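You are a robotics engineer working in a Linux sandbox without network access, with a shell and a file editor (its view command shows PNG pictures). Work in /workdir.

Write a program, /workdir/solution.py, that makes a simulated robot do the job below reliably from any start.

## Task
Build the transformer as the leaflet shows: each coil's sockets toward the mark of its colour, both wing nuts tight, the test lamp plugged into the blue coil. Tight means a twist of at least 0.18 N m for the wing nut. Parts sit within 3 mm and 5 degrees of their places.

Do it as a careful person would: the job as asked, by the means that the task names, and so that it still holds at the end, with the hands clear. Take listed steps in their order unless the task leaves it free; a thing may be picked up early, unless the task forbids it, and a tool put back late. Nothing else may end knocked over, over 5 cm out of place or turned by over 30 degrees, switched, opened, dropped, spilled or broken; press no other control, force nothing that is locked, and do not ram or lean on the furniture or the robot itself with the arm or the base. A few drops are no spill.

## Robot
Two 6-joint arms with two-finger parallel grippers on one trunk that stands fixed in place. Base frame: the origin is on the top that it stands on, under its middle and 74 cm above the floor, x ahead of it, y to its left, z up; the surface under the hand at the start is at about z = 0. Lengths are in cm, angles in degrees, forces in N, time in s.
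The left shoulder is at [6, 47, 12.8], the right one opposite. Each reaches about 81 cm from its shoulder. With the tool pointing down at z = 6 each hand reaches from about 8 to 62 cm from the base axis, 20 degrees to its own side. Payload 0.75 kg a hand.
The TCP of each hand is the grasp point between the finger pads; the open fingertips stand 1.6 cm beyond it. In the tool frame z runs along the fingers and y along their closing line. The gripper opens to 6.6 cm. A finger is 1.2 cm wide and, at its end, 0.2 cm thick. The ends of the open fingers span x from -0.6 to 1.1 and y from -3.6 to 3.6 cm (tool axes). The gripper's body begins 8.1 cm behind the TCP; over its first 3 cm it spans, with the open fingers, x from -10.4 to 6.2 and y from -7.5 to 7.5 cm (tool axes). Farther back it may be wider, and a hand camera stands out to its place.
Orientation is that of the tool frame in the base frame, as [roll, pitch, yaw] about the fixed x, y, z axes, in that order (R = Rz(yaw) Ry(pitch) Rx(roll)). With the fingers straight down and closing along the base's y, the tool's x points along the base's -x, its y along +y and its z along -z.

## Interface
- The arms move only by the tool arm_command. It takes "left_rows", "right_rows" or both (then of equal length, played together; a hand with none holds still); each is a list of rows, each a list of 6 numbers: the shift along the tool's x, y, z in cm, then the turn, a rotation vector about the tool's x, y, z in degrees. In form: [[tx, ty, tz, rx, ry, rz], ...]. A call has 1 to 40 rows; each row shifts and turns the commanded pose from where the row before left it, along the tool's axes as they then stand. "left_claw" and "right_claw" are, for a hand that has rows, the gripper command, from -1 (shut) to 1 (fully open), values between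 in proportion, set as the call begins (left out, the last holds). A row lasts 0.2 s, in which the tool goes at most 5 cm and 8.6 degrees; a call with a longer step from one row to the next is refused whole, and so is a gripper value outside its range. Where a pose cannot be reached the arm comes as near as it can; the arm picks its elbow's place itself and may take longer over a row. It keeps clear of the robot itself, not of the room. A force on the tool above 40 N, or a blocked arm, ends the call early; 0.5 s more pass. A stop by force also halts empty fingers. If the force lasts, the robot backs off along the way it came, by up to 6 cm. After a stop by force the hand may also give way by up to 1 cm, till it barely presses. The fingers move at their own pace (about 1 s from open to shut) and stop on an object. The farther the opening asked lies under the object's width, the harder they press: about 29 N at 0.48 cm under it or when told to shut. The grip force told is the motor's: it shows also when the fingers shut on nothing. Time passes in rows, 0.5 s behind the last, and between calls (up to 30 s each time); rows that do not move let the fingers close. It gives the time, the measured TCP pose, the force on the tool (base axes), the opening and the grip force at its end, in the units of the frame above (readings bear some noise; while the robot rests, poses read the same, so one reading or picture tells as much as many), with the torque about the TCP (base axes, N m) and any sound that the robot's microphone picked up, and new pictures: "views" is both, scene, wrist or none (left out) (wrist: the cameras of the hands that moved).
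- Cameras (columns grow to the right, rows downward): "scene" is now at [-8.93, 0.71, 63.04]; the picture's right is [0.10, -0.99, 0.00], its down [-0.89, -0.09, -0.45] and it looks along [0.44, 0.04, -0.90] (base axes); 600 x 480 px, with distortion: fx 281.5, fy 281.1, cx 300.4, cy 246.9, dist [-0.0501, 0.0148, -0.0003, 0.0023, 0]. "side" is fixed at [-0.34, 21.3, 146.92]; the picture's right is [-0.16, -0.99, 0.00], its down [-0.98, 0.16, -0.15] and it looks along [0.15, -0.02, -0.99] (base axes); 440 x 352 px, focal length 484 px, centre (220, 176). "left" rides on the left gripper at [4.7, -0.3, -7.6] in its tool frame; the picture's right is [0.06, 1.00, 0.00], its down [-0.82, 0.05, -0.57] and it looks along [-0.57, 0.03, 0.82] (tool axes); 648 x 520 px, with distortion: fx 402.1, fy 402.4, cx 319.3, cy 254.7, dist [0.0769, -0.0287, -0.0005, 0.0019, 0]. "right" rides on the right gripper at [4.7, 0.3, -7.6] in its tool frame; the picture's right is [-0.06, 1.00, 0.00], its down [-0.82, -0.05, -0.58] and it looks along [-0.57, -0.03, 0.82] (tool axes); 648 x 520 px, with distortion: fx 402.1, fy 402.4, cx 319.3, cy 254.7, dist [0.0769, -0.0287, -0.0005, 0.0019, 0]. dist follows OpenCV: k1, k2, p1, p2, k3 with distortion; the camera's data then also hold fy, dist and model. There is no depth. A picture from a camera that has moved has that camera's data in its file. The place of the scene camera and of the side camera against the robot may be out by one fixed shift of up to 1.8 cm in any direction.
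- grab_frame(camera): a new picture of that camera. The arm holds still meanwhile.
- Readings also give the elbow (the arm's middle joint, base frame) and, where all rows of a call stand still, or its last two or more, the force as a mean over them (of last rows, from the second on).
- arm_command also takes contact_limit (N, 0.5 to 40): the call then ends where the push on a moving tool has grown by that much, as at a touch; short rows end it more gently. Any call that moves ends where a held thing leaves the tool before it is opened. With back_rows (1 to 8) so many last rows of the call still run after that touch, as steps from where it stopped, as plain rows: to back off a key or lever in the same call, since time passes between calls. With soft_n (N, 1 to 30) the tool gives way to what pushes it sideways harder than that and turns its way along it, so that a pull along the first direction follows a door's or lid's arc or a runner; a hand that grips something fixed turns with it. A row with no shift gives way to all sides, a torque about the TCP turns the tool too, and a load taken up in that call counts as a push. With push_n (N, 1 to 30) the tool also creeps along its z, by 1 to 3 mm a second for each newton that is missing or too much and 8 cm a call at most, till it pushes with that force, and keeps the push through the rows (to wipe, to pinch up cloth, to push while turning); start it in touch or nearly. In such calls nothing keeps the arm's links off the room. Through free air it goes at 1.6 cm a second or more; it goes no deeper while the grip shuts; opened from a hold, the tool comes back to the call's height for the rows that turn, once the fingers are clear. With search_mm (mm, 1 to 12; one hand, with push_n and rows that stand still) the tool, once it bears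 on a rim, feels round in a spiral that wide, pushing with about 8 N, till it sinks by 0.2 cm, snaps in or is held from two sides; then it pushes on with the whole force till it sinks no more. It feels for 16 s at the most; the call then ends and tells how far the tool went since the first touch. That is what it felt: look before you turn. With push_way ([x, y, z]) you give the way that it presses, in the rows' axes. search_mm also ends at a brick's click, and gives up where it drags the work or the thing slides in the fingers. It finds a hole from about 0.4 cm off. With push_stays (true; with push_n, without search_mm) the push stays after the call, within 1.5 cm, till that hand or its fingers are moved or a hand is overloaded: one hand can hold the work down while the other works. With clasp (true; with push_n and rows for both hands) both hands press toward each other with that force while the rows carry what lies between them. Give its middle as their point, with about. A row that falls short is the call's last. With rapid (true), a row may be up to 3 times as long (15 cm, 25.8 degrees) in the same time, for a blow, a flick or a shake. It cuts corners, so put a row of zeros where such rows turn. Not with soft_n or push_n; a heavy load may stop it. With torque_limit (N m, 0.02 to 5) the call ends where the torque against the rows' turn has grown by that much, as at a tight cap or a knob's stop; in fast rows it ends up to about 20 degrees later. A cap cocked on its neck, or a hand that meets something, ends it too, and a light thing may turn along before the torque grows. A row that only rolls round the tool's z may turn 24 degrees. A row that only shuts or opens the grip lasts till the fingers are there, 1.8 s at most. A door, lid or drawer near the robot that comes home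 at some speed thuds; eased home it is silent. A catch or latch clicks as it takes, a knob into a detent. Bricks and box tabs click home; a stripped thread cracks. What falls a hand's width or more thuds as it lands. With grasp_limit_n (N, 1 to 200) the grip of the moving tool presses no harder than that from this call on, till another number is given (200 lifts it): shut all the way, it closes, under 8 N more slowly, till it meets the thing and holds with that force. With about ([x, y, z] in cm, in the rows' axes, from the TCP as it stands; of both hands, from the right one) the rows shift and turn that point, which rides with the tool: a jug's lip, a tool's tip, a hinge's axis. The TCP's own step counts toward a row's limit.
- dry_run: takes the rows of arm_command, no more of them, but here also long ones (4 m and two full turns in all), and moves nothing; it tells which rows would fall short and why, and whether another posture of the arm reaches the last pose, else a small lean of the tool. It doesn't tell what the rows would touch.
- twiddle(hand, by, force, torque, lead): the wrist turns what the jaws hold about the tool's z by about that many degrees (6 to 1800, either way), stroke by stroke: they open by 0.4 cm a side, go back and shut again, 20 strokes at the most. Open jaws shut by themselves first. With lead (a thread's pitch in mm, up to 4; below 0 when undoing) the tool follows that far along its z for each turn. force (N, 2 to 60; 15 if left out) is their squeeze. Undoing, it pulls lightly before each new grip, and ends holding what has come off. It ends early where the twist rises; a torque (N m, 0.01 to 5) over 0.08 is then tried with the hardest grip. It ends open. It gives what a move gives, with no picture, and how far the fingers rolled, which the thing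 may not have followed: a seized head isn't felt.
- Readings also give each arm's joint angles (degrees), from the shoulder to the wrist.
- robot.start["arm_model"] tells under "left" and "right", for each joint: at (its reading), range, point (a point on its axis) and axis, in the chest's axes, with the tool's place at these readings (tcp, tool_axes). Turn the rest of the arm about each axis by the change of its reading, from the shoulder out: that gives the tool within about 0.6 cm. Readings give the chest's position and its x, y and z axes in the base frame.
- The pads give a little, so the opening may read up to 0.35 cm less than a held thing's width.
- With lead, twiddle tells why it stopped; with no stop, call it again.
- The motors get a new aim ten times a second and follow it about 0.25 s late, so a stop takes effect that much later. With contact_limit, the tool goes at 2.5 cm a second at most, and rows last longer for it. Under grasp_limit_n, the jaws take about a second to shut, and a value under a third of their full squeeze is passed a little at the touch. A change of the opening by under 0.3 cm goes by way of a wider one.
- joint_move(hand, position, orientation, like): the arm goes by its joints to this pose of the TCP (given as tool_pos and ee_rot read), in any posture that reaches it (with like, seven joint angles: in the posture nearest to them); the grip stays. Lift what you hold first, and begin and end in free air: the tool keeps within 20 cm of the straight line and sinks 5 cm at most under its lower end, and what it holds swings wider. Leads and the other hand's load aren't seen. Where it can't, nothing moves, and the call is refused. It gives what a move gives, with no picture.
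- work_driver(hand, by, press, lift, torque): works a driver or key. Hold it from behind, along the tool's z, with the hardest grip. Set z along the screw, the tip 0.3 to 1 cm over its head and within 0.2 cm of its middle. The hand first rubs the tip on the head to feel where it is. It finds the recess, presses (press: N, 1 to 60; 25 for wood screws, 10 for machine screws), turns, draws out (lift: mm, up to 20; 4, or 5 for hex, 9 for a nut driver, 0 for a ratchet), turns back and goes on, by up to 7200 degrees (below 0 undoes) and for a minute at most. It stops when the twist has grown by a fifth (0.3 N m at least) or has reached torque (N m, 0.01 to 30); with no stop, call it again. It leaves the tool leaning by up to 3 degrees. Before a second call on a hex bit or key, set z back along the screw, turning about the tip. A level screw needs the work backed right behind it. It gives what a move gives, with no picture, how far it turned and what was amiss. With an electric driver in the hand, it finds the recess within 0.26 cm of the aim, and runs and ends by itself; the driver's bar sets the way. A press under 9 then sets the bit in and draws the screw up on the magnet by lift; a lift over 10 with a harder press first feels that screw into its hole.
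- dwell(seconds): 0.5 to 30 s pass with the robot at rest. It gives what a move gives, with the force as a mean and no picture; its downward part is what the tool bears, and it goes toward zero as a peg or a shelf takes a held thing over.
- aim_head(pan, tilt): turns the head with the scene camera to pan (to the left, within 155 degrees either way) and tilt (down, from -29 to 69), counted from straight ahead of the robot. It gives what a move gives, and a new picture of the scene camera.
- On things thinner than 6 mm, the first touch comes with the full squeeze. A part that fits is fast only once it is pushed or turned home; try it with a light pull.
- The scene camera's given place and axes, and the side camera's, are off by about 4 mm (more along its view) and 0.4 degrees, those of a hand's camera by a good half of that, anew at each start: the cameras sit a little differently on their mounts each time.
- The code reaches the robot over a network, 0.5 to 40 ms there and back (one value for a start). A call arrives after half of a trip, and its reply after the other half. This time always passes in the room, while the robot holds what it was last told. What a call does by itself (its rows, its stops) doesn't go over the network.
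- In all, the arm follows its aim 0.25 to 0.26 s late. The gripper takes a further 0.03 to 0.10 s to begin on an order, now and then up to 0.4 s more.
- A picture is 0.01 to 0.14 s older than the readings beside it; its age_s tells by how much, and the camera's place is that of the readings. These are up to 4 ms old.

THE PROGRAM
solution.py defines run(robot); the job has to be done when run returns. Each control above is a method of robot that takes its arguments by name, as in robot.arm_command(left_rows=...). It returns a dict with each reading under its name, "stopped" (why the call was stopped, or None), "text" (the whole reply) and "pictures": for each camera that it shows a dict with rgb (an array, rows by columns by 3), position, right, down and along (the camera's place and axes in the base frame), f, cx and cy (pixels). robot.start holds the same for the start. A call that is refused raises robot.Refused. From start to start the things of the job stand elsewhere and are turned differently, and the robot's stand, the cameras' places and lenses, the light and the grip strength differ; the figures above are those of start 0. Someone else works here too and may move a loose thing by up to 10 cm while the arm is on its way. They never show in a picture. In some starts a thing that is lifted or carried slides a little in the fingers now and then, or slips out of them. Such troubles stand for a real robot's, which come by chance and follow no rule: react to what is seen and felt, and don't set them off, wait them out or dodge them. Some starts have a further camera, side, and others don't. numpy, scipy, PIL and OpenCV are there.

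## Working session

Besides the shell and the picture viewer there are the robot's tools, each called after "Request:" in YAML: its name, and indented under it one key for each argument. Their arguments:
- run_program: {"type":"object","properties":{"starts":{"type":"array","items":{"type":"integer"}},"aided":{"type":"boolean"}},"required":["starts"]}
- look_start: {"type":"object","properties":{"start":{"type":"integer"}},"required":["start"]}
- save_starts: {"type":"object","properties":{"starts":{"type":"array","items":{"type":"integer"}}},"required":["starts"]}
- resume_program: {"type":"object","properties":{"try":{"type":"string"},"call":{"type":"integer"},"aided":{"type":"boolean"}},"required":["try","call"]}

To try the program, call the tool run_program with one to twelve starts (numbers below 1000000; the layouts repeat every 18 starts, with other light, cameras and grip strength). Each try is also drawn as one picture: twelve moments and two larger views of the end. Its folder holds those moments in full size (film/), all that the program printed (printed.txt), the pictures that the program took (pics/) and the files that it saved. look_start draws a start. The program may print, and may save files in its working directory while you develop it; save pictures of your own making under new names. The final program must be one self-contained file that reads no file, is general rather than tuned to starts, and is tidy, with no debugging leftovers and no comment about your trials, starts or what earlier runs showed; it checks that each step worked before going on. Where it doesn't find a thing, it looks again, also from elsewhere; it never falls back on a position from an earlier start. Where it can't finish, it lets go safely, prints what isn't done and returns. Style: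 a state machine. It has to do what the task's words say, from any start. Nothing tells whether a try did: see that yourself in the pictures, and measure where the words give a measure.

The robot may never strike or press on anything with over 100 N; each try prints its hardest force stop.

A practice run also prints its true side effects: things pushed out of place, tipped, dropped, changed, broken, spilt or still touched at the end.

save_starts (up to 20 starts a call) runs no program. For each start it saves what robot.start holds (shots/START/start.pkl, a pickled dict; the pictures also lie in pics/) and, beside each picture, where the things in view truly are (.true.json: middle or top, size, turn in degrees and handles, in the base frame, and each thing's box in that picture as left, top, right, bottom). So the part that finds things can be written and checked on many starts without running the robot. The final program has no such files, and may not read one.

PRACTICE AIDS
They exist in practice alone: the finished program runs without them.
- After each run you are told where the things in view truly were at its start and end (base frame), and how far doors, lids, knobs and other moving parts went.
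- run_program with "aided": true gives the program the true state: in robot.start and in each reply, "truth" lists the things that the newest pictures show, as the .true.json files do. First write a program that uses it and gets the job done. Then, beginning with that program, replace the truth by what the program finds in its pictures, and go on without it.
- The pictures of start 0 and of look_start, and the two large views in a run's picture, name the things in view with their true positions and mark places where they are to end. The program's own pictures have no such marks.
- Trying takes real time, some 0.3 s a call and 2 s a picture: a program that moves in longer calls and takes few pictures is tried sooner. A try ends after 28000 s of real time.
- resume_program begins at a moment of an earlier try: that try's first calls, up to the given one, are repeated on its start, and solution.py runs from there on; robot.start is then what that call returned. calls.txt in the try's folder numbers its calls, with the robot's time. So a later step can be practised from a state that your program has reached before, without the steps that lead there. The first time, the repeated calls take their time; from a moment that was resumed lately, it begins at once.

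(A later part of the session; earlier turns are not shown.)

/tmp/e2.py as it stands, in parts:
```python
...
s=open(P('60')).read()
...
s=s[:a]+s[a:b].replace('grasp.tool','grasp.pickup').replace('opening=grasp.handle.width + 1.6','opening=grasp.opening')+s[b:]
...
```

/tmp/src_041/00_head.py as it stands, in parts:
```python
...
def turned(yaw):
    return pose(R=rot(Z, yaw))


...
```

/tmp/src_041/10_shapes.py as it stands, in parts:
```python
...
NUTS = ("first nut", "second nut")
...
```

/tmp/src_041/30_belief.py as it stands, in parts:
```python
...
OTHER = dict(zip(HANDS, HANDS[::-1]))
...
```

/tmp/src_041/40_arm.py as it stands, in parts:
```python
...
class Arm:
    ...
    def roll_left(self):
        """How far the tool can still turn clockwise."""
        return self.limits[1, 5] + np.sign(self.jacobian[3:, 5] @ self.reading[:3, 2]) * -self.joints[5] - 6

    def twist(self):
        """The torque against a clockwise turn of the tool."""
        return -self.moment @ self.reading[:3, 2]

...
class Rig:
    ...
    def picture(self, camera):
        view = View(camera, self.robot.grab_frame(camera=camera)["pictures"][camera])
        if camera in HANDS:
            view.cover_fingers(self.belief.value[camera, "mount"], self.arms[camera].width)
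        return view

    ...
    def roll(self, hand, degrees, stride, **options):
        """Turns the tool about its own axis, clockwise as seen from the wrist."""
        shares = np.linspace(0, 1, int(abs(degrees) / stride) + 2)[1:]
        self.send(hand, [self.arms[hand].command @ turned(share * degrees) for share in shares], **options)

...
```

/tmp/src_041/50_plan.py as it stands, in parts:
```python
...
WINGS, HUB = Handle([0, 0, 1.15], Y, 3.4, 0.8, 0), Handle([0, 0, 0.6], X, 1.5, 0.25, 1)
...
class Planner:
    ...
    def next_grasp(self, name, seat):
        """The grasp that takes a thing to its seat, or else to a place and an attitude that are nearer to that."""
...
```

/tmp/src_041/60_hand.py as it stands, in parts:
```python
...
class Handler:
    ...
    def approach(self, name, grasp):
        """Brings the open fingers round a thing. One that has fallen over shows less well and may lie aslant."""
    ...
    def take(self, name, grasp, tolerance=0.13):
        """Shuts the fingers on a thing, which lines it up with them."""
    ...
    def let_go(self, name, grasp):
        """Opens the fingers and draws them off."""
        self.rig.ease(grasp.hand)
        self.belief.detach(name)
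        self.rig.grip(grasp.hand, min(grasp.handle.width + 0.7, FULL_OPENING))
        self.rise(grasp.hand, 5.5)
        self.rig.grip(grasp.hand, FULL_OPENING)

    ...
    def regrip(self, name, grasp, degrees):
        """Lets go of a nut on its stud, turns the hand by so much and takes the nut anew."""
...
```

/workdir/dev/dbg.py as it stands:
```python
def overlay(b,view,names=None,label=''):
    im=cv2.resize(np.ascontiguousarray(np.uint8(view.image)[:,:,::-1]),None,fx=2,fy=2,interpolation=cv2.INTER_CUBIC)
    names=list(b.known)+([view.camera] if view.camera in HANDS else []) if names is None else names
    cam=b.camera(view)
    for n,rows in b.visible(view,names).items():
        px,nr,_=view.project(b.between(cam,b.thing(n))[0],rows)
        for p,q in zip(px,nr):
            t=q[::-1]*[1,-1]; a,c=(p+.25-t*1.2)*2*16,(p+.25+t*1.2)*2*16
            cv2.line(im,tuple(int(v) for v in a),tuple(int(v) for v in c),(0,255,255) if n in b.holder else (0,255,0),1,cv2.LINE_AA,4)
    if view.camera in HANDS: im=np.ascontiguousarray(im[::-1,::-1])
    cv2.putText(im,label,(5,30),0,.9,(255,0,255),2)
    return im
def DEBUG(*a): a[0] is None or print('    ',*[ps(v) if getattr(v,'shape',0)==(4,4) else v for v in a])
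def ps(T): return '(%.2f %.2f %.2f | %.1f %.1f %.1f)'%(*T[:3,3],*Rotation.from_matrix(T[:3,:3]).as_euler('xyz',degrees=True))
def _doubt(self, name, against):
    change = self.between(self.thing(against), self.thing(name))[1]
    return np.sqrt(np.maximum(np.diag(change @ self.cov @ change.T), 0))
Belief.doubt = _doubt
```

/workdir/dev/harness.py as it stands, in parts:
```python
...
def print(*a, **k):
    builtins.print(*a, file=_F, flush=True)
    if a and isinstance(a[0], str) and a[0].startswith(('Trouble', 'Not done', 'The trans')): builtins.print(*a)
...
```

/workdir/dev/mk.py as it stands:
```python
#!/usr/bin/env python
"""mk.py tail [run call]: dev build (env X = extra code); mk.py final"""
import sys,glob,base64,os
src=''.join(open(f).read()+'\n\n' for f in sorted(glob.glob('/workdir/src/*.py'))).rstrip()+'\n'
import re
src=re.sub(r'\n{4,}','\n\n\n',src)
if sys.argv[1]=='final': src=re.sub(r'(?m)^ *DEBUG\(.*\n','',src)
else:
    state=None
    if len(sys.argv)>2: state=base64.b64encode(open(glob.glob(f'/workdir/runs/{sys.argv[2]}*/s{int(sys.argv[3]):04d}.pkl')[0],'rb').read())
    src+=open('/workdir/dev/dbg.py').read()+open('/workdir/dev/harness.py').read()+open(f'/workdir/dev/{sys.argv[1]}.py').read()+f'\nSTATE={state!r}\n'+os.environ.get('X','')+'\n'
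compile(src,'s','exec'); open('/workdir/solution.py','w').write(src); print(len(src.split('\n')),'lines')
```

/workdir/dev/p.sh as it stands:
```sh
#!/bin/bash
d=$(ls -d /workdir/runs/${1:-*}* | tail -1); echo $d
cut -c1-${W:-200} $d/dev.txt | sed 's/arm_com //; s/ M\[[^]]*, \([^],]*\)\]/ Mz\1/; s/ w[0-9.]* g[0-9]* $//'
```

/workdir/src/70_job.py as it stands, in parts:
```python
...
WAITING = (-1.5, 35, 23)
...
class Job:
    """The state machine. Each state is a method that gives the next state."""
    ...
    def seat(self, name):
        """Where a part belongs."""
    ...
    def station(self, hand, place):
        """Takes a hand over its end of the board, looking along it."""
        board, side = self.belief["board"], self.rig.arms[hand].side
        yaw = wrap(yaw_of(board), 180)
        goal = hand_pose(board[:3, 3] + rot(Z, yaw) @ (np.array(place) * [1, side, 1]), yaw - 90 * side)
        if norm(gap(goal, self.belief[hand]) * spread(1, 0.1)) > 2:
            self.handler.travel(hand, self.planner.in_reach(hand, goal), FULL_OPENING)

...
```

Request:
run_program:
  starts: [180,198,216,199,217,235,253,56,57,58,59,60]
  aided: true

```text
start 180: the program ran to its end; ended at 707 s after 493 calls; force stops 0; side effects: none; picture: runs/041_start180/film.png
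truly, at the start (base frame, cm): iron core middle [30.6, 24.5, 4.6], turned -90.0 degrees; red coil middle [19.5, 27.8, 3.1], turned -82.0 degrees; blue coil middle [19.8, 19.1, 3.1], turned -96.0 degrees; iron yoke middle [33.4, -22.5, 2.0], turned -4.0 degrees; clamp bar middle [24.8, -17.5, 2.2], turned -90.0 degrees; wing nut middle [15.9, -11.0, 2.0], turned -160.0 degrees; wing nut middle [18.3, -16.2, 2.0], turned -160.0 degrees; test lamp middle [17.1, -22.5, 3.8], turned -90.0 degrees; grey work board middle [25.6, 3.0, 1.3], turned -90.0 degrees; core stand middle [20.3, 3.0, 7.2], turned -90.0 degrees; red patch lead middle [32.0, 43.0, 0.2]; red banana plug middle [17.0, 41.0, 0.6], turned 94.0 degrees; transformer leaflet middle [54.9, 41.2, 13.3], turned -89.0 degrees; red banana plug middle [17.0, 45.0, 0.6], turned 117.0 degrees; yellow patch lead middle [32.0, 49.4, 0.2]; air duct middle [47.4, -40.0, 1.7], turned 0.0 degrees
truly, at the end (base frame, cm): iron core middle [21.6, 2.9, 6.4], turned -90.0 degrees; red coil middle [20.3, 6.6, 6.9], turned -90.0 degrees; blue coil middle [20.3, -0.8, 6.9], turned -90.0 degrees; iron yoke middle [21.6, 3.0, 10.4], turned -90.0 degrees; clamp bar middle [21.6, 3.0, 11.8], turned -90.0 degrees; wing nut middle [21.6, 10.8, 13.2], turned -163.0 degrees; wing nut middle [21.6, -4.8, 13.2], turned 149.0 degrees; test lamp middle [17.5, -0.8, 7.7], turned 91.0 degrees; red banana plug middle [17.0, 41.0, 0.6], turned 94.0 degrees; red patch lead middle [32.0, 43.0, 0.2]; knurled nut middle [16.9, -39.5, 1.7], turned -180.0 degrees; red banana plug middle [17.0, 45.0, 0.6], turned 117.0 degrees; yellow banana plug middle [17.0, 47.4, 0.6], turned -95.0 degrees; yellow patch lead middle [32.0, 49.4, 0.2]; yellow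 banana plug middle [17.0, 51.4, 0.6], turned 91.0 degrees; repair board middle [35.1, -45.5, 0.5], turned 0.0 degrees
The transformer is built.

start 198: the program ran to its end; ended at 706 s after 495 calls; force stops 0; side effects: none; picture: runs/041_start198/film.png
truly, at the start (base frame, cm): iron core middle [30.6, 24.5, 4.6], turned -90.0 degrees; red coil middle [19.5, 27.8, 3.1], turned -82.0 degrees; blue coil middle [19.8, 19.1, 3.1], turned -96.0 degrees; iron yoke middle [33.4, -22.5, 2.0], turned -4.0 degrees; clamp bar middle [24.8, -17.5, 2.2], turned -90.0 degrees; wing nut middle [15.9, -11.0, 2.0], turned -160.0 degrees; wing nut middle [18.3, -16.2, 2.0], turned -160.0 degrees; test lamp middle [17.1, -22.5, 3.8], turned -90.0 degrees; core stand middle [20.4, 3.0, 7.2], turned -90.0 degrees; grey work board middle [25.6, 3.0, 1.3], turned -90.0 degrees; red patch lead middle [32.0, 43.0, 0.2]; red banana plug middle [17.0, 41.0, 0.6], turned 94.0 degrees; air duct middle [47.3, -40.0, 1.7], turned 0.0 degrees; transformer leaflet middle [54.9, 41.2, 13.3], turned -89.0 degrees; knurled nut middle [16.9, -39.5, 1.7], turned 180.0 degrees; red banana plug middle [17.0, 45.0, 0.6], turned 117.0 degrees
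truly, at the end (base frame, cm): iron core middle [21.6, 3.0, 6.4], turned 90.0 degrees; red coil middle [20.3, 6.7, 6.9], turned -90.0 degrees; blue coil middle [20.3, -0.8, 6.9], turned -87.0 degrees; iron yoke middle [21.6, 3.0, 10.4], turned 90.0 degrees; clamp bar middle [21.7, 3.1, 11.8], turned -90.0 degrees; wing nut middle [21.6, 10.8, 13.2], turned -165.0 degrees; wing nut middle [21.6, -4.8, 13.2], turned 150.0 degrees; test lamp middle [17.4, -1.0, 7.7], turned 92.0 degrees; red banana plug middle [17.0, 41.0, 0.6], turned 94.0 degrees; red patch lead middle [32.0, 43.0, 0.2]; knurled nut middle [16.9, -39.5, 1.7], turned 180.0 degrees; red banana plug middle [17.0, 45.0, 0.6], turned 117.0 degrees; yellow banana plug middle [17.0, 47.4, 0.6], turned -95.0 degrees; yellow patch lead middle [32.0, 49.4, 0.2]; yellow banana plug middle [17.0, 51.4, 0.6], turned 91.0 degrees; repair board middle [35.1, -45.5, 0.5], turned 0.0 degrees
The transformer is built.

start 216: the program ran to its end; ended at 806 s after 548 calls; force stops 0; side effects: none; picture: runs/041_start216/film.png
truly, at the start (base frame, cm): iron core middle [30.6, 24.5, 4.6], turned -90.0 degrees; red coil middle [19.5, 27.8, 3.1], turned -82.0 degrees; blue coil middle [19.8, 19.1, 3.1], turned -96.0 degrees; iron yoke middle [33.4, -22.5, 2.0], turned -4.0 degrees; clamp bar middle [24.8, -17.5, 2.2], turned -90.0 degrees; wing nut middle [15.9, -11.0, 2.0], turned -160.0 degrees; wing nut middle [18.3, -16.2, 2.0], turned -160.0 degrees; test lamp middle [17.1, -22.5, 3.8], turned -90.0 degrees; grey work board middle [25.6, 3.0, 1.3], turned -90.0 degrees; core stand middle [20.4, 3.0, 7.2], turned -90.0 degrees; red patch lead middle [32.0, 43.0, 0.2]; air duct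 middle [47.3, -40.0, 1.7], turned 0.0 degrees; red banana plug middle [17.0, 41.0, 0.6], turned 94.0 degrees; knurled nut middle [16.9, -39.5, 1.7], turned 180.0 degrees; transformer leaflet middle [54.9, 41.2, 13.3], turned -89.0 degrees; repair board middle [35.1, -45.5, 0.5], turned 0.0 degrees
truly, at the end (base frame, cm): iron core middle [21.6, 2.9, 6.4], turned -91.0 degrees; red coil middle [20.4, 6.6, 6.9], turned -90.0 degrees; blue coil middle [20.3, -0.7, 6.9], turned -91.0 degrees; iron yoke middle [21.7, 3.0, 10.4], turned -91.0 degrees; clamp bar middle [21.7, 2.9, 11.8], turned -90.0 degrees; wing nut middle [21.7, 10.8, 13.2], turned -165.0 degrees; wing nut middle [21.6, -4.8, 13.2], turned 152.0 degrees; test lamp middle [17.5, -0.7, 7.7], turned -90.0 degrees; red banana plug middle [17.0, 41.0, 0.6], turned 94.0 degrees; red patch lead middle [32.0, 43.0, 0.2]; knurled nut middle [16.9, -39.5, 1.7], turned 180.0 degrees; red banana plug middle [17.0, 45.0, 0.6], turned 117.0 degrees; yellow banana plug middle [17.0, 47.4, 0.6], turned -95.0 degrees; yellow patch lead middle [32.0, 49.4, 0.2]; yellow banana plug middle [17.0, 51.4, 0.6], turned 91.0 degrees; repair board middle [35.1, -45.5, 0.5], turned 0.0 degrees
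Trouble at the first nut: the first nut isn't where it was.
The transformer is built.

start 199: the program ran to its end; ended at 733 s after 500 calls; force stops 0; side effects: none; picture: runs/041_start199/film.png
truly, at the start (base frame, cm): iron core middle [35.6, 24.5, 4.6], turned -90.0 degrees; red coil middle [24.5, 27.8, 3.1], turned -82.0 degrees; blue coil middle [24.8, 19.1, 3.1], turned -96.0 degrees; iron yoke middle [38.4, -22.5, 2.0], turned -4.0 degrees; clamp bar middle [29.8, -17.5, 2.2], turned -90.0 degrees; wing nut middle [20.9, -11.0, 2.0], turned -160.0 degrees; wing nut middle [23.3, -16.2, 2.0], turned -160.0 degrees; test lamp middle [22.1, -22.5, 3.8], turned -90.0 degrees; core stand middle [25.4, 3.0, 7.2], turned -90.0 degrees; grey work board middle [30.6, 3.0, 1.3], turned -90.0 degrees; red banana plug middle [22.0, 41.0, 0.6], turned 94.0 degrees; red patch lead middle [37.0, 43.0, 0.2]; knurled nut middle [21.9, -39.5, 1.7], turned 180.0 degrees; red banana plug middle [22.0, 45.0, 0.6], turned 117.0 degrees; yellow banana plug middle [22.0, 47.4, 0.6], turned -95.0 degrees; air duct middle [52.3, -40.0, 1.7], turned 0.0 degrees
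truly, at the end (base frame, cm): iron core middle [26.7, 3.0, 6.4], turned -90.0 degrees; red coil middle [25.3, 6.6, 6.9], turned -90.0 degrees; blue coil middle [25.4, -0.7, 6.9], turned -90.0 degrees; iron yoke middle [26.7, 3.0, 10.4], turned -90.0 degrees; clamp bar middle [26.6, 2.9, 11.8], turned 90.0 degrees; wing nut middle [26.6, 10.8, 13.2], turned -165.0 degrees; wing nut middle [26.6, -4.8, 13.2], turned 105.0 degrees; test lamp middle [22.5, -0.7, 7.7], turned 90.0 degrees; red banana plug middle [22.0, 41.0, 0.6], turned 94.0 degrees; red patch lead middle [37.0, 43.0, 0.2]; red banana plug middle [22.0, 45.0, 0.6], turned 117.0 degrees; knurled nut middle [21.9, -39.5, 1.7], turned 180.0 degrees; yellow banana plug middle [22.0, 47.4, 0.6], turned -95.0 degrees; yellow patch lead middle [37.0, 49.4, 0.2]; yellow banana plug middle [22.0, 51.4, 0.6], turned 91.0 degrees; black banana plug middle [22.0, 53.8, 0.6], turned 112.0 degrees
The transformer is built.

start 217: the program ran to its end; ended at 716 s after 477 calls; force stops 0; side effects: none; picture: runs/041_start217/film.png
truly, at the start (base frame, cm): iron core middle [35.6, 24.5, 4.6], turned -90.0 degrees; red coil middle [24.5, 27.8, 3.1], turned -82.0 degrees; blue coil middle [24.8, 19.1, 3.1], turned -96.0 degrees; iron yoke middle [38.4, -22.5, 2.0], turned -4.0 degrees; clamp bar middle [29.8, -17.5, 2.2], turned -90.0 degrees; wing nut middle [20.9, -11.0, 2.0], turned -160.0 degrees; wing nut middle [23.3, -16.2, 2.0], turned -160.0 degrees; test lamp middle [22.1, -22.5, 3.8], turned -90.0 degrees; core stand middle [25.4, 3.0, 7.2], turned -90.0 degrees; grey work board middle [30.6, 3.0, 1.3], turned -90.0 degrees; red banana plug middle [22.0, 41.0, 0.6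], turned 94.0 degrees; knurled nut middle [21.9, -39.5, 1.7], turned 180.0 degrees; red patch lead middle [37.0, 43.0, 0.2]; air duct middle [52.3, -40.0, 1.7], turned 0.0 degrees; red banana plug middle [22.0, 45.0, 0.6], turned 117.0 degrees; transformer leaflet middle [60.1, 39.9, 13.3], turned -90.0 degrees
truly, at the end (base frame, cm): iron core middle [26.6, 2.9, 6.4], turned -90.0 degrees; red coil middle [25.2, 6.6, 6.9], turned -90.0 degrees; blue coil middle [25.3, -0.8, 6.9], turned -91.0 degrees; iron yoke middle [26.6, 2.9, 10.4], turned -90.0 degrees; clamp bar middle [26.6, 2.9, 11.8], turned 90.0 degrees; wing nut middle [26.6, 10.7, 13.2], turned 179.0 degrees; wing nut middle [26.6, -4.9, 13.2], turned 108.0 degrees; test lamp middle [22.5, -0.7, 7.7], turned 91.0 degrees; red banana plug middle [22.0, 41.0, 0.6], turned 94.0 degrees; red patch lead middle [37.0, 43.0, 0.2]; red banana plug middle [22.0, 45.0, 0.6], turned 117.0 degrees; knurled nut middle [21.9, -39.5, 1.7], turned 180.0 degrees; yellow banana plug middle [22.0, 47.4, 0.6], turned -95.0 degrees; yellow patch lead middle [37.0, 49.4, 0.2]; yellow banana plug middle [22.0, 51.4, 0.6], turned 91.0 degrees; black banana plug middle [22.0, 53.8, 0.6], turned 112.0 degrees
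The transformer is built.

start 235: the program ran to its end; ended at 756 s after 505 calls; force stops 0; side effects: none; picture: runs/041_start235/film.png
truly, at the start (base frame, cm): iron core middle [35.6, 24.5, 4.6], turned -90.0 degrees; red coil middle [24.5, 27.8, 3.1], turned -82.0 degrees; blue coil middle [24.8, 19.1, 3.1], turned -96.0 degrees; iron yoke middle [38.4, -22.5, 2.0], turned -4.0 degrees; clamp bar middle [29.8, -17.5, 2.2], turned -90.0 degrees; wing nut middle [20.9, -11.0, 2.0], turned -160.0 degrees; wing nut middle [23.3, -16.2, 2.0], turned -160.0 degrees; test lamp middle [22.1, -22.5, 3.8], turned -90.0 degrees; core stand middle [25.4, 3.0, 7.2], turned -90.0 degrees; grey work board middle [30.6, 3.0, 1.3], turned -90.0 degrees; red banana plug middle [22.0, 41.0, 0.6], turned 94.0 degrees; red patch lead middle [37.0, 43.0, 0.2]; red banana plug middle [22.0, 45.0, 0.6], turned 117.0 degrees; knurled nut middle [21.9, -39.5, 1.7], turned 180.0 degrees; yellow banana plug middle [22.0, 47.4, 0.6], turned -95.0 degrees; air duct middle [52.3, -40.0, 1.7], turned 0.0 degrees
truly, at the end (base frame, cm): iron core middle [26.6, 3.0, 6.4], turned 90.0 degrees; red coil middle [25.2, 6.6, 6.9], turned -90.0 degrees; blue coil middle [25.4, -0.7, 6.9], turned -91.0 degrees; iron yoke middle [26.7, 3.0, 10.4], turned -90.0 degrees; clamp bar middle [26.6, 3.0, 11.8], turned 89.0 degrees; wing nut middle [26.6, 10.8, 13.2], turned -163.0 degrees; wing nut middle [26.6, -4.8, 13.2], turned 106.0 degrees; test lamp middle [22.5, -0.7, 7.7], turned 90.0 degrees; red banana plug middle [22.0, 41.0, 0.6], turned 94.0 degrees; knurled nut middle [21.9, -39.5, 1.7], turned 180.0 degrees; red banana plug middle [22.0, 45.0,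 0.6], turned 117.0 degrees; red patch lead middle [37.0, 43.0, 0.2]; yellow banana plug middle [22.0, 47.4, 0.6], turned -95.0 degrees; yellow patch lead middle [37.0, 49.4, 0.2]; yellow banana plug middle [22.0, 51.4, 0.6], turned 91.0 degrees; repair board middle [40.1, -45.5, 0.5], turned 0.0 degrees
The transformer is built.

start 253: the program ran to its end; ended at 735 s after 505 calls; force stops 0; side effects: none; picture: runs/041_start253/film.png
truly, at the start (base frame, cm): iron core middle [35.6, 24.5, 4.6], turned -90.0 degrees; red coil middle [24.5, 27.8, 3.1], turned -82.0 degrees; blue coil middle [24.8, 19.1, 3.1], turned -96.0 degrees; iron yoke middle [38.4, -22.5, 2.0], turned -4.0 degrees; clamp bar middle [29.8, -17.5, 2.2], turned -90.0 degrees; wing nut middle [20.9, -11.0, 2.0], turned -160.0 degrees; wing nut middle [23.3, -16.2, 2.0], turned -160.0 degrees; test lamp middle [22.1, -22.5, 3.8], turned -90.0 degrees; core stand middle [25.4, 3.0, 7.2], turned -90.0 degrees; grey work board middle [30.6, 3.0, 1.3], turned -90.0 degrees; red banana plug middle [22.0, 41.0, 0.6], turned 94.0 degrees; red patch lead middle [37.0, 43.0, 0.2]; red banana plug middle [22.0, 45.0, 0.6], turned 117.0 degrees; yellow banana plug middle [22.0, 47.4, 0.6], turned -95.0 degrees; knurled nut middle [21.9, -39.5, 1.7], turned 180.0 degrees; transformer leaflet middle [60.1, 39.9, 13.3], turned -90.0 degrees
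truly, at the end (base frame, cm): iron core middle [26.6, 3.0, 6.4], turned 90.0 degrees; red coil middle [25.3, 6.7, 6.9], turned -90.0 degrees; blue coil middle [25.4, -0.7, 6.9], turned -90.0 degrees; iron yoke middle [26.7, 3.0, 10.4], turned 90.0 degrees; clamp bar middle [26.6, 3.0, 11.8], turned 90.0 degrees; wing nut middle [26.6, 10.8, 13.2], turned -168.0 degrees; wing nut middle [26.6, -4.8, 13.2], turned 106.0 degrees; test lamp middle [22.5, -0.7, 7.7], turned 90.0 degrees; red banana plug middle [22.0, 41.0, 0.6], turned 94.0 degrees; red patch lead middle [37.0, 43.0, 0.2]; red banana plug middle [22.0, 45.0, 0.6], turned 117.0 degrees; knurled nut middle [21.9, -39.5, 1.7], turned 180.0 degrees; yellow banana plug middle [22.0, 47.4, 0.6], turned -95.0 degrees; yellow patch lead middle [37.0, 49.4, 0.2]; yellow banana plug middle [22.0, 51.4, 0.6], turned 91.0 degrees; repair board middle [40.1, -45.5, 0.5], turned 0.0 degrees
The transformer is built.

start 56: the program ran to its end; ended at 708 s after 486 calls; force stops 0; side effects: none; picture: runs/041_start56/film.png
truly, at the start (base frame, cm): iron core middle [35.6, 19.5, 4.6], turned -90.0 degrees; red coil middle [24.5, 22.8, 3.1], turned -82.0 degrees; blue coil middle [24.8, 14.1, 3.1], turned -96.0 degrees; iron yoke middle [38.4, -27.5, 2.0], turned -4.0 degrees; clamp bar middle [29.8, -22.5, 2.2], turned -90.0 degrees; wing nut middle [20.9, -16.0, 2.0], turned -160.0 degrees; wing nut middle [23.3, -21.2, 2.0], turned -160.0 degrees; test lamp middle [22.1, -27.5, 3.8], turned -90.0 degrees; core stand middle [25.3, -2.0, 7.2], turned -90.0 degrees; grey work board middle [30.6, -2.0, 1.3], turned -90.0 degrees; red banana plug middle [22.0, 36.0, 0.6], turned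 94.0 degrees; red patch lead middle [37.0, 38.0, 0.2]; red banana plug middle [22.0, 40.0, 0.6], turned 117.0 degrees; transformer leaflet middle [60.6, 36.5, 13.3], turned -90.0 degrees; knurled nut middle [21.9, -44.5, 1.7], turned 180.0 degrees; yellow banana plug middle [22.0, 42.4, 0.6], turned -95.0 degrees
truly, at the end (base frame, cm): iron core middle [26.6, -2.1, 6.4], turned 90.0 degrees; red coil middle [25.3, 1.6, 6.9], turned -90.0 degrees; blue coil middle [25.3, -5.8, 6.9], turned -90.0 degrees; iron yoke middle [26.6, -2.0, 10.4], turned 90.0 degrees; clamp bar middle [26.5, -2.1, 11.8], turned 90.0 degrees; wing nut middle [26.6, 5.8, 13.2], turned -167.0 degrees; wing nut middle [26.6, -9.8, 13.2], turned 105.0 degrees; test lamp middle [22.4, -5.8, 7.7], turned -90.0 degrees; red banana plug middle [22.0, 36.0, 0.6], turned 94.0 degrees; knurled nut middle [21.9, -44.5, 1.7], turned 180.0 degrees; red banana plug middle [22.0, 40.0, 0.6], turned 117.0 degrees; red patch lead middle [37.0, 38.0, 0.2]; yellow banana plug middle [22.0, 42.4, 0.6], turned -95.0 degrees; yellow patch lead middle [37.0, 44.4, 0.2]; yellow banana plug middle [22.0, 46.4, 0.6], turned 91.0 degrees; class computer middle [34.1, -54.0, 3.7], turned 0.0 degrees
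The transformer is built.

start 57: the program ran to its end; ended at 742 s after 509 calls; force stops 0; side effects: none; picture: runs/041_start57/film.png
truly, at the start (base frame, cm): iron core middle [35.6, 19.5, 4.6], turned -90.0 degrees; red coil middle [24.5, 22.8, 3.1], turned -82.0 degrees; blue coil middle [24.8, 14.1, 3.1], turned -96.0 degrees; iron yoke middle [38.4, -27.5, 2.0], turned -4.0 degrees; clamp bar middle [29.8, -22.5, 2.2], turned -90.0 degrees; wing nut middle [20.9, -16.0, 2.0], turned -160.0 degrees; wing nut middle [23.3, -21.2, 2.0], turned -160.0 degrees; test lamp middle [22.1, -27.5, 3.8], turned -90.0 degrees; core stand middle [25.3, -2.0, 7.2], turned -90.0 degrees; grey work board middle [30.6, -2.0, 1.3], turned -90.0 degrees; red patch lead middle [37.0, 38.0, 0.2]; red banana plug middle [22.0, 36.0, 0.6], turned 94.0 degrees; knurled nut middle [21.9, -44.5, 1.7], turned 180.0 degrees; red banana plug middle [22.0, 40.0, 0.6], turned 117.0 degrees; transformer leaflet middle [60.6, 36.5, 13.3], turned -90.0 degrees; yellow banana plug middle [22.0, 42.4, 0.6], turned -95.0 degrees
truly, at the end (base frame, cm): iron core middle [26.7, -2.0, 6.4], turned 90.0 degrees; red coil middle [25.4, 1.6, 6.9], turned -90.0 degrees; blue coil middle [25.4, -5.7, 6.9], turned -92.0 degrees; iron yoke middle [26.7, -2.0, 10.4], turned -90.0 degrees; clamp bar middle [26.5, -2.1, 11.8], turned -90.0 degrees; wing nut middle [26.6, 5.8, 13.2], turned -164.0 degrees; wing nut middle [26.6, -9.8, 13.2], turned 102.0 degrees; test lamp middle [22.5, -5.6, 7.7], turned 89.0 degrees; red banana plug middle [22.0, 36.0, 0.6], turned 94.0 degrees; red patch lead middle [37.0, 38.0, 0.2]; knurled nut middle [21.9, -44.5, 1.7], turned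 180.0 degrees; red banana plug middle [22.0, 40.0, 0.6], turned 117.0 degrees; yellow banana plug middle [22.0, 42.4, 0.6], turned -95.0 degrees; yellow patch lead middle [37.0, 44.4, 0.2]; yellow banana plug middle [22.0, 46.4, 0.6], turned 91.0 degrees; repair board middle [40.1, -50.5, 0.5], turned 0.0 degrees
The transformer is built.

start 58: the program ran to its end; ended at 719 s after 495 calls; force stops 0; side effects: none; picture: runs/041_start58/film.png
truly, at the start (base frame, cm): iron core middle [35.6, 19.5, 4.6], turned -90.0 degrees; red coil middle [24.5, 22.8, 3.1], turned -82.0 degrees; blue coil middle [24.8, 14.1, 3.1], turned -96.0 degrees; iron yoke middle [38.4, -27.5, 2.0], turned -4.0 degrees; clamp bar middle [29.8, -22.5, 2.2], turned -90.0 degrees; wing nut middle [20.9, -16.0, 2.0], turned -160.0 degrees; wing nut middle [23.3, -21.2, 2.0], turned -160.0 degrees; test lamp middle [22.1, -27.5, 3.8], turned -90.0 degrees; core stand middle [25.3, -2.0, 7.2], turned -90.0 degrees; grey work board middle [30.6, -2.0, 1.3], turned -90.0 degrees; red banana plug middle [22.0, 36.0, 0.6], turned 94.0 degrees; red patch lead middle [37.0, 38.0, 0.2]; red banana plug middle [22.0, 40.0, 0.6], turned 117.0 degrees; yellow banana plug middle [22.0, 42.4, 0.6], turned -95.0 degrees; knurled nut middle [21.9, -44.5, 1.7], turned 180.0 degrees; yellow patch lead middle [37.0, 44.4, 0.2]
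truly, at the end (base frame, cm): iron core middle [26.6, -2.1, 6.4], turned 90.0 degrees; red coil middle [25.3, 1.5, 6.9], turned -89.0 degrees; blue coil middle [25.4, -5.8, 6.9], turned -90.0 degrees; iron yoke middle [26.7, -2.0, 10.4], turned 90.0 degrees; clamp bar middle [26.6, -2.1, 11.8], turned 90.0 degrees; wing nut middle [26.6, 5.8, 13.2], turned 180.0 degrees; wing nut middle [26.6, -9.8, 13.2], turned 104.0 degrees; test lamp middle [22.5, -5.8, 7.7], turned 90.0 degrees; red banana plug middle [22.0, 36.0, 0.6], turned 94.0 degrees; knurled nut middle [21.9, -44.5, 1.7], turned 180.0 degrees; red patch lead middle [37.0, 38.0, 0.2]; red banana plug middle [22.0, 40.0, 0.6], turned 117.0 degrees; yellow banana plug middle [22.0, 42.4, 0.6], turned -95.0 degrees; yellow patch lead middle [37.0, 44.4, 0.2]; yellow banana plug middle [22.0, 46.4, 0.6], turned 91.0 degrees; repair board middle [40.1, -50.5, 0.5], turned 0.0 degrees
The transformer is built.

start 59: the program ran to its end; ended at 732 s after 503 calls; force stops 0; side effects: none; picture: runs/041_start59/film.png
truly, at the start (base frame, cm): iron core middle [35.6, 19.5, 4.6], turned -90.0 degrees; red coil middle [24.5, 22.8, 3.1], turned -82.0 degrees; blue coil middle [24.8, 14.1, 3.1], turned -96.0 degrees; iron yoke middle [38.4, -27.5, 2.0], turned -4.0 degrees; clamp bar middle [29.8, -22.5, 2.2], turned -90.0 degrees; wing nut middle [20.9, -16.0, 2.0], turned -160.0 degrees; wing nut middle [23.3, -21.2, 2.0], turned -160.0 degrees; test lamp middle [22.1, -27.5, 3.8], turned -90.0 degrees; grey work board middle [30.6, -2.0, 1.3], turned -90.0 degrees; core stand middle [25.3, -2.0, 7.2], turned -90.0 degrees; knurled nut middle [21.9, -44.5, 1.7], turned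 180.0 degrees; air duct middle [52.3, -45.0, 1.7], turned 0.0 degrees; red banana plug middle [22.0, 36.0, 0.6], turned 94.0 degrees; repair board middle [40.1, -50.5, 0.5], turned 0.0 degrees; red patch lead middle [37.0, 38.0, 0.2]; class computer middle [34.1, -54.0, 3.7], turned 0.0 degrees
truly, at the end (base frame, cm): iron core middle [26.7, -2.1, 6.4], turned 90.0 degrees; red coil middle [25.3, 1.6, 6.9], turned -89.0 degrees; blue coil middle [25.4, -5.8, 6.9], turned -90.0 degrees; iron yoke middle [26.7, -2.0, 10.4], turned 90.0 degrees; clamp bar middle [26.7, -2.0, 11.8], turned -90.0 degrees; wing nut middle [26.6, 5.8, 13.2], turned -164.0 degrees; wing nut middle [26.6, -9.8, 13.2], turned 107.0 degrees; test lamp middle [22.5, -5.8, 7.7], turned 90.0 degrees; red banana plug middle [22.0, 36.0, 0.6], turned 94.0 degrees; red patch lead middle [37.0, 38.0, 0.2]; knurled nut middle [21.9, -44.5, 1.7], turned 180.0 degrees; red banana plug middle [22.0, 40.0, 0.6], turned 117.0 degrees; yellow banana plug middle [22.0, 42.4, 0.6], turned -95.0 degrees; yellow patch lead middle [37.0, 44.4, 0.2]; yellow banana plug middle [22.0, 46.4, 0.6], turned 91.0 degrees; repair board middle [40.1, -50.5, 0.5], turned 0.0 degrees
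The transformer is built.

start 60: the program ran to its end; ended at 750 s after 526 calls; force stops 0; side effects: none; picture: runs/041_start60/film.png
truly, at the start (base frame, cm): iron core middle [35.6, 19.5, 4.6], turned -90.0 degrees; red coil middle [24.5, 22.8, 3.1], turned -82.0 degrees; blue coil middle [24.8, 14.1, 3.1], turned -96.0 degrees; iron yoke middle [38.4, -27.5, 2.0], turned -4.0 degrees; clamp bar middle [29.8, -22.5, 2.2], turned -90.0 degrees; wing nut middle [20.9, -16.0, 2.0], turned -160.0 degrees; wing nut middle [23.3, -21.2, 2.0], turned -160.0 degrees; test lamp middle [22.1, -27.5, 3.8], turned -90.0 degrees; core stand middle [25.3, -2.0, 7.2], turned -90.0 degrees; grey work board middle [30.6, -2.0, 1.3], turned -90.0 degrees; red banana plug middle [22.0, 36.0, 0.6], turned 94.0 degrees; red patch lead middle [37.0, 38.0, 0.2]; red banana plug middle [22.0, 40.0, 0.6], turned 117.0 degrees; knurled nut middle [21.9, -44.5, 1.7], turned 180.0 degrees; transformer leaflet middle [60.6, 36.5, 13.3], turned -90.0 degrees; yellow banana plug middle [22.0, 42.4, 0.6], turned -95.0 degrees
truly, at the end (base frame, cm): iron core middle [26.6, -2.1, 6.4], turned 90.0 degrees; red coil middle [25.2, 1.5, 6.9], turned -90.0 degrees; blue coil middle [25.3, -5.8, 6.9], turned -90.0 degrees; iron yoke middle [26.6, -2.1, 10.4], turned 90.0 degrees; clamp bar middle [26.6, -2.1, 11.8], turned -90.0 degrees; wing nut middle [26.6, 5.7, 13.2], turned -163.0 degrees; wing nut middle [26.6, -9.9, 13.2], turned 106.0 degrees; test lamp middle [22.4, -5.8, 7.7], turned -90.0 degrees; red banana plug middle [22.0, 36.0, 0.6], turned 94.0 degrees; red patch lead middle [37.0, 38.0, 0.2]; red banana plug middle [22.0, 40.0, 0.6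], turned 117.0 degrees; knurled nut middle [21.9, -44.5, 1.7], turned 180.0 degrees; yellow banana plug middle [22.0, 42.4, 0.6], turned -95.0 degrees; yellow patch lead middle [37.0, 44.4, 0.2]; yellow banana plug middle [22.0, 46.4, 0.6], turned 91.0 degrees; black banana plug middle [22.0, 48.8, 0.6], turned 112.0 degrees
Trouble at the blue coil: the blue coil isn't where it was.
The transformer is built.
```

```bash
cd /workdir; for r in 041_start217 041_start58 041_start56; do dev/p.sh $r | awk '/STATE.* screw first nut/{p=1} /STATE.* pick second nut/{p=0} p' | grep -v "look right" | awk '/STATE.*tighten/{q=1} q||/TRUE wing|STATE| nut \(/' | sed 's/stopped in row/stop/' | cut -c1-150 | grep -v "TRUE core\|2.0\] -160"; echo; done
```

```text
== STATE 227 screw first nut
     nut (-0.01 7.82 9.91 | 0.3 -0.6 135.4) (0.04 0.09 1.68 | 179.1 3.3 0.9)
     nut (-0.00 7.82 9.87 | 0.1 -0.7 134.7) (-0.10 0.03 1.85 | 180.0 0.6 0.5)
     nut (-0.01 7.82 9.82 | -0.4 0.8 -45.4) (0.05 -0.01 1.86 | 179.8 0.5 -179.7)
     nut (-0.01 7.82 9.79 | 0.4 -0.7 135.3) (0.06 0.08 1.85 | 179.6 0.2 0.1)
     nut (-0.01 7.83 9.78 | 0.3 -0.8 135.5) (-0.06 0.02 1.88 | 179.5 0.5 0.3)
     nut (-0.01 7.82 9.67 | 0.4 -0.8 136.1) (0.08 0.06 1.90 | 179.2 0.3 0.4)
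     nut (-0.02 7.82 9.64 | 0.4 -0.7 136.5) (0.03 0.10 1.94 | 179.2 0.2 -0.1)
     nut (-0.02 7.82 9.59 | 0.4 -0.9 137.1) (-0.03 0.05 2.00 | 179.0 0.5 -0.3)
     nut (-0.02 7.81 9.52 | 0.4 -0.8 137.8) (-0.03 0.04 2.03 | 179.1 0.5 0.0)
     nut (-0.01 7.81 9.46 | 0.3 -0.8 137.8) (0.03 0.05 2.08 | 179.1 0.4 -0.4)
     nut (-0.02 7.82 9.43 | 0.1 -0.7 138.5) (-0.07 0.08 2.09 | 179.4 0.5 -0.4)
     nut (-0.01 7.81 9.37 | 0.4 -0.7 139.0) (0.03 0.02 2.15 | 179.0 0.2 -0.2)
   TRUE wing nut [26.6, 10.8, 13.2] -162.0 0 [12.2, 14.2]
== STATE 297 tighten first nut
  #298 455s l p[26.71, 10.76, 14.18] F[-0.2, 0.9, -1.2] Mz-0.03
  #299 456s l p[26.72, 10.76, 14.18] F[-0.1, 1.1, -1.4] Mz0.0
  #300 look left stand 0.60/14 red coil 0.70/25 clamp bar 0.70/27 yoke 0.76/12 first nut 0.66/79
     nut (0.00 7.81 9.37 | -0.1 0.7 -74.2) (-0.02 0.00 2.17 | 179.9 0.3 -86.9)
  #301 458s l p[26.76, 10.6, 14.13] F[1.8, -4.4, 2.0] Mz0.0
  #302 460s l p[26.73, 10.75, 14.05] F[1.1, -2.1, 3.4] Mz-0.04
  #303 461s l p[26.73, 10.74, 14.05] F[-1.0, 1.6, 0.6] Mz0.15
  #304 463s l p[26.73, 10.74, 14.05] F[-1.5, 3.6, 0.5] Mz0.08
  #305 464s l p[26.73, 10.74, 14.05] F[-1.2, 3.1, 0.7] Mz0.04
  #306 465s l p[26.71, 10.75, 14.05] F[-1.8, 4.8, 0.3] Mz0.0
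  #307 467s l p[26.71, 10.74, 14.05] F[-1.1, 2.8, -0.6] Mz0.18
  #308 468s l p[26.71, 10.74, 14.05] F[-1.8, 2.6, 0.1] Mz0.23
  #309 469s l p[26.71, 10.74, 14.05] F[-1.1, 2.6, 0.6] Mz0.26
  #310 471s l p[26.71, 10.74, 14.05] F[-1.5, 0.9, 0.5] Mz0.32
  #311 472s l p[26.71, 10.74, 14.05] F[-0.6, -0.3, 0.7] Mz0.39
  #312 473s l p[26.71, 10.74, 14.04] F[-0.4, 2.0, 1.0] Mz0.48
  #313 474s l p[26.71, 10.75, 14.04] F[1.9, -0.7, 1.8] Mz-0.01
  #314 476s l p[26.68, 10.68, 14.06] F[-1.8, 3.4, -1.8] Mz-0.01
  #315 478s l p[26.64, 10.59, 19.7] F[0.8, 0.3, -4.0] Mz-0.01
  #316 479s l p[26.65, 10.58, 19.75] F[1.6, -1.0, -2.9] Mz0.0
  #317 look left stand 0.76/84 red coil 0.88/113 blue coil 0.85/102 clamp bar 0.81/23 core 0.69/5 yoke 0.72/12 first nut 0.59/77
     nut (0.01 7.81 9.41 | -0.1 -0.1 -90.4) (0.20 -0.06 7.73 | 179.9 -0.3 -116.7)
   TRUE wing nut [26.6, 10.7, 13.2] 179.0 0 [12.2, 14.2]
== STATE 317 confirm first nut
== STATE 317 choose first nut
     grasp right (0.00 0.00 1.97 | 180.0 0.0 180.0) 5.0 stand (0.00 -7.80 9.40 | 0.0 0.0 45.0)

== STATE 252 screw first nut
     nut (-0.01 7.80 9.92 | -0.2 0.4 -44.7) (-0.06 -0.02 2.16 | 179.2 1.6 -178.8)
     nut (-0.01 7.80 9.88 | 0.0 -0.5 136.4) (-0.05 -0.00 2.12 | 179.4 2.0 0.9)
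     nut (-0.01 7.79 9.80 | 0.2 -0.6 136.8) (0.05 0.03 2.05 | 179.3 1.7 0.3)
     nut (-0.01 7.78 9.75 | 0.2 -0.6 137.4) (-0.01 0.03 2.06 | 179.3 1.8 0.2)
     nut (-0.01 7.78 9.70 | 0.2 -0.5 137.9) (0.04 0.04 2.07 | 179.4 1.6 -0.1)
     nut (-0.01 7.78 9.64 | 0.2 -0.6 138.3) (0.08 -0.03 2.07 | 179.2 1.6 0.2)
     nut (-0.02 7.79 9.61 | 0.2 -0.5 138.2) (0.02 -0.02 2.08 | 179.4 1.4 0.1)
     nut (-0.01 7.79 9.55 | 0.1 -0.6 138.6) (0.03 0.01 2.13 | 179.4 1.6 0.0)
     nut (-0.02 7.79 9.52 | 0.3 -0.5 139.2) (-0.00 0.03 2.14 | 179.3 1.6 0.1)
     nut (-0.02 7.79 9.45 | 0.3 -0.5 140.0) (0.06 0.02 2.15 | 179.3 1.4 0.3)
     nut (-0.02 7.79 9.40 | 0.3 -0.6 140.5) (0.02 0.02 2.18 | 179.4 1.5 0.3)
     nut (-0.01 7.79 9.35 | 0.2 -0.5 141.2) (0.07 -0.00 2.21 | 179.6 1.1 0.3)
   TRUE wing nut [26.6, 5.8, 13.2] -164.0 0 [12.2, 14.2]
== STATE 322 tighten first nut
  #323 469s l p[26.7, 5.67, 14.11] F[-1.5, 4.7, -1.3] Mz0.03
  #324 471s l p[26.76, 5.6, 14.12] F[2.0, -4.3, 1.9] Mz-0.03
  #325 look left stand 0.56/21 red coil 0.58/22 clamp bar 0.82/27 yoke 0.80/7 first nut 0.69/61
     nut (-0.02 7.77 9.40 | 0.2 0.1 -82.4) (0.03 0.06 2.15 | -179.2 0.2 -80.7)
  #326 473s l p[26.57, 5.62, 14.14] F[-2.6, 6.1, -2.7] Mz-0.04
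  #327 474s l p[26.56, 5.61, 14.15] F[-1.5, 2.7, 0.5] Mz-0.07
  #328 476s l p[26.49, 5.65, 14.15] F[-0.5, 2.3, 0.4] Mz-0.04
  #329 477s l p[26.44, 5.66, 14.15] F[-2.5, 3.5, -0.1] Mz0.02
  #330 478s l p[26.47, 5.67, 14.15] F[-2.1, 3.6, -0.2] Mz0.08
  #331 479s l p[26.51, 5.67, 14.15] F[-3.3, 6.4, 0.1] Mz0.17
  #332 481s l p[26.52, 5.68, 14.14] F[0.7, -2.0, 3.9] Mz0.3
  #333 482s l p[26.53, 5.69, 14.15] F[-0.9, -0.6, 0.2] Mz0.35
  #334 483s l p[26.55, 5.68, 14.17] F[-0.7, -0.2, -0.3] Mz0.4
  #335 485s l p[26.56, 5.68, 14.17] F[-2.2, 3.2, 0.1] Mz0.46
  #336 486s l p[26.56, 5.69, 14.17] F[-1.7, 2.6, 0.6] Mz0.09
  #337 487s l p[26.56, 5.68, 14.18] F[-0.1, 1.7, -1.5] Mz0.01
  #338 489s l p[26.49, 5.74, 19.71] F[-1.4, 1.9, -4.0] Mz0.0
  #339 491s l p[26.49, 5.73, 19.76] F[0.0, 0.7, -4.1] Mz-0.01
  #340 look left stand 0.75/64 red coil 0.84/109 blue coil 0.84/100 clamp bar 0.85/21 core 0.83/4 yoke 0.72/8 first nut 0.64/70
     nut (0.01 7.77 9.35 | -0.2 -0.7 -90.2) (-0.06 -0.27 7.91 | 179.4 -0.4 -115.1)
   TRUE wing nut [26.6, 5.7, 13.2] 180.0 0 [12.2, 14.2]
== STATE 340 confirm first nut
== STATE 340 choose first nut
     grasp right (0.00 0.00 1.97 | 180.0 0.0 180.0) 5.0 stand (0.00 -7.80 9.40 | 0.0 0.0 45.0)

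== STATE 238 screw first nut
     nut (0.01 7.79 9.89 | 0.2 -0.5 135.0) (0.01 -0.02 2.06 | 178.7 0.9 0.4)
     nut (0.00 7.79 9.85 | 0.3 -0.5 135.7) (-0.07 0.03 2.07 | 178.7 1.1 0.4)
     nut (-0.00 7.79 9.81 | 0.2 -0.5 136.5) (0.03 0.04 2.10 | 178.8 0.8 0.1)
     nut (-0.00 7.78 9.76 | 0.3 -0.5 136.8) (-0.04 -0.01 2.14 | 178.6 1.0 0.7)
     nut (0.00 7.79 9.69 | 0.2 -0.5 137.2) (0.05 0.03 2.17 | 178.8 0.8 0.4)
     nut (-0.00 7.78 9.64 | 0.3 -0.5 137.9) (-0.04 0.01 2.23 | 178.7 1.0 0.4)
     nut (0.01 7.78 9.57 | 0.1 -0.6 138.5) (-0.04 -0.02 2.25 | 179.0 1.1 -0.0)
     nut (-0.00 7.79 9.55 | 0.1 -0.5 138.6) (0.06 0.01 2.21 | 179.0 0.7 0.3)
     nut (-0.00 7.78 9.47 | 0.3 -0.5 138.9) (-0.03 -0.01 2.27 | 178.9 0.9 0.3)
     nut (-0.00 7.79 9.44 | 0.1 -0.5 139.4) (0.07 0.00 2.27 | 179.0 0.7 0.7)
     nut (-0.00 7.79 9.39 | 0.2 -0.4 139.8) (-0.01 -0.01 2.33 | 179.0 0.7 0.9)
     nut (0.00 7.79 9.34 | 0.3 -0.5 140.6) (0.03 -0.03 2.27 | 178.8 0.9 1.2)
   TRUE wing nut [26.6, 5.8, 13.2] -152.0 0 [12.2, 14.2]
== STATE 310 tighten first nut
  #311 458s l p[26.14, 5.54, 14.65] F[-1.3, 3.2, -1.5] Mz-0.02
  #312 460s l p[26.15, 5.48, 14.63] F[2.3, -3.8, 1.6] Mz0.0
  #313 look left stand 0.61/10 red coil 0.69/21 clamp bar 0.79/22 first nut 0.60/77
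     nut (0.03 7.78 9.31 | -0.3 0.1 -64.4) (-0.01 -0.08 2.31 | -179.8 1.2 -85.6)
  #314 461s l p[26.06, 5.48, 14.4] F[1.9, -3.5, 0.9] Mz-0.03
  #315 462s l p[26.12, 5.56, 14.54] F[-0.3, 1.9, -0.7] Mz0.01
  #316 464s l p[26.22, 5.51, 14.55] F[0.4, -0.7, 0.9] Mz0.01
  #317 465s l p[26.23, 5.51, 14.56] F[0.6, -1.8, 0.8] Mz0.12
  #318 466s l p[26.24, 5.51, 14.56] F[1.7, -1.5, 1.1] Mz0.03
  #319 468s l p[26.24, 5.5, 14.56] F[0.5, -1.6, 0.0] Mz-0.01
  #320 469s l p[26.23, 5.5, 14.57] F[1.6, -1.2, 0.4] Mz-0.01
  #321 470s l p[26.2, 5.49, 14.57] F[0.4, -1.5, -0.3] Mz0.19
  #322 471s l p[26.18, 5.49, 14.56] F[0.7, -2.6, 1.1] Mz0.27
  #323 473s l p[26.18, 5.49, 14.56] F[1.0, -2.2, 0.8] Mz0.3
  #324 474s l p[26.19, 5.49, 14.56] F[1.0, -2.5, 0.7] Mz0.38
  #325 475s l p[26.18, 5.49, 14.57] F[0.2, -0.8, 0.6] Mz0.47
  #326 476s l p[26.18, 5.49, 14.56] F[3.2, -7.1, 4.4] Mz0.05
  #327 478s l p[26.15, 5.45, 14.49] F[2.8, -6.0, 1.1] Mz-0.02
  #328 479s l p[26.1, 5.47, 20.0] F[-0.3, 0.9, -3.7] Mz0.01
  #329 481s l p[26.1, 5.46, 20.04] F[1.2, -1.3, -1.6] Mz0.0
  #330 look left stand 0.60/12 red coil 0.74/56 blue coil 0.77/86 clamp bar 0.78/36 core 0.79/8 yoke 0.84/17 first nut 0.59/70
     nut (0.00 7.81 9.37 | -0.2 0.8 -75.8) (0.03 -0.14 7.67 | -178.6 0.6 -118.1)
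   TRUE wing nut [26.6, 5.8, 13.2] -167.0 0 [12.2, 14.2]
== STATE 330 confirm first nut
== STATE 330 choose first nut
     grasp right (0.00 0.00 1.97 | 180.0 0.0 180.0) 5.0 stand (0.00 -7.80 9.40 | 0.0 0.0 45.0)
```

```bash
cd /workdir; cat > /tmp/x.txt <<'E'
def inspect(s):
    H, rig = s.handler, s.rig
    for name in NUTS:
        g = s.planner.next_grasp(name, s.seat(name)); arm = rig.arms[g.hand]
        s.station(OTHER[g.hand], WAITING); H.approach(name, g); H.take(name, g)
        across = turned(90) @ g.tool; hub = g._replace(handle=HUB, tool=across, pickup=across)
        H.regrip(name, hub, -90 if arm.roll_left() < 200 else 90)
        out = []
        for i in range(22):
            rig.roll(g.hand, -3, 3, pause=2); tw = arm.twist(); rig.picture(g.hand)
            p = s.belief[name][:3, 3]
            t = min((t for t in rig.robot.truth if t['name'] == 'wing nut'), key=lambda t: abs(t['centre'][1] - p[1]))
            out.append('%.2f/%d' % (-tw, t['yaw']))
        builtins.print(name, 'undo twist/true yaw:', ' '.join(out))
        H.let_go(name, hub)
Job.inspect = inspect
E
for r in 216 235; do grep "STATE.*inspect" runs/041_start$r/dev.txt; done; n=$(grep "STATE.*inspect" runs/041_start216/dev.txt | awk '{print $3}'); X="$(cat /tmp/x.txt)" python dev/mk.py job 041_start216 $n
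```

```text
== STATE 543 inspect lamp
== STATE 500 inspect lamp
2117 lines
```

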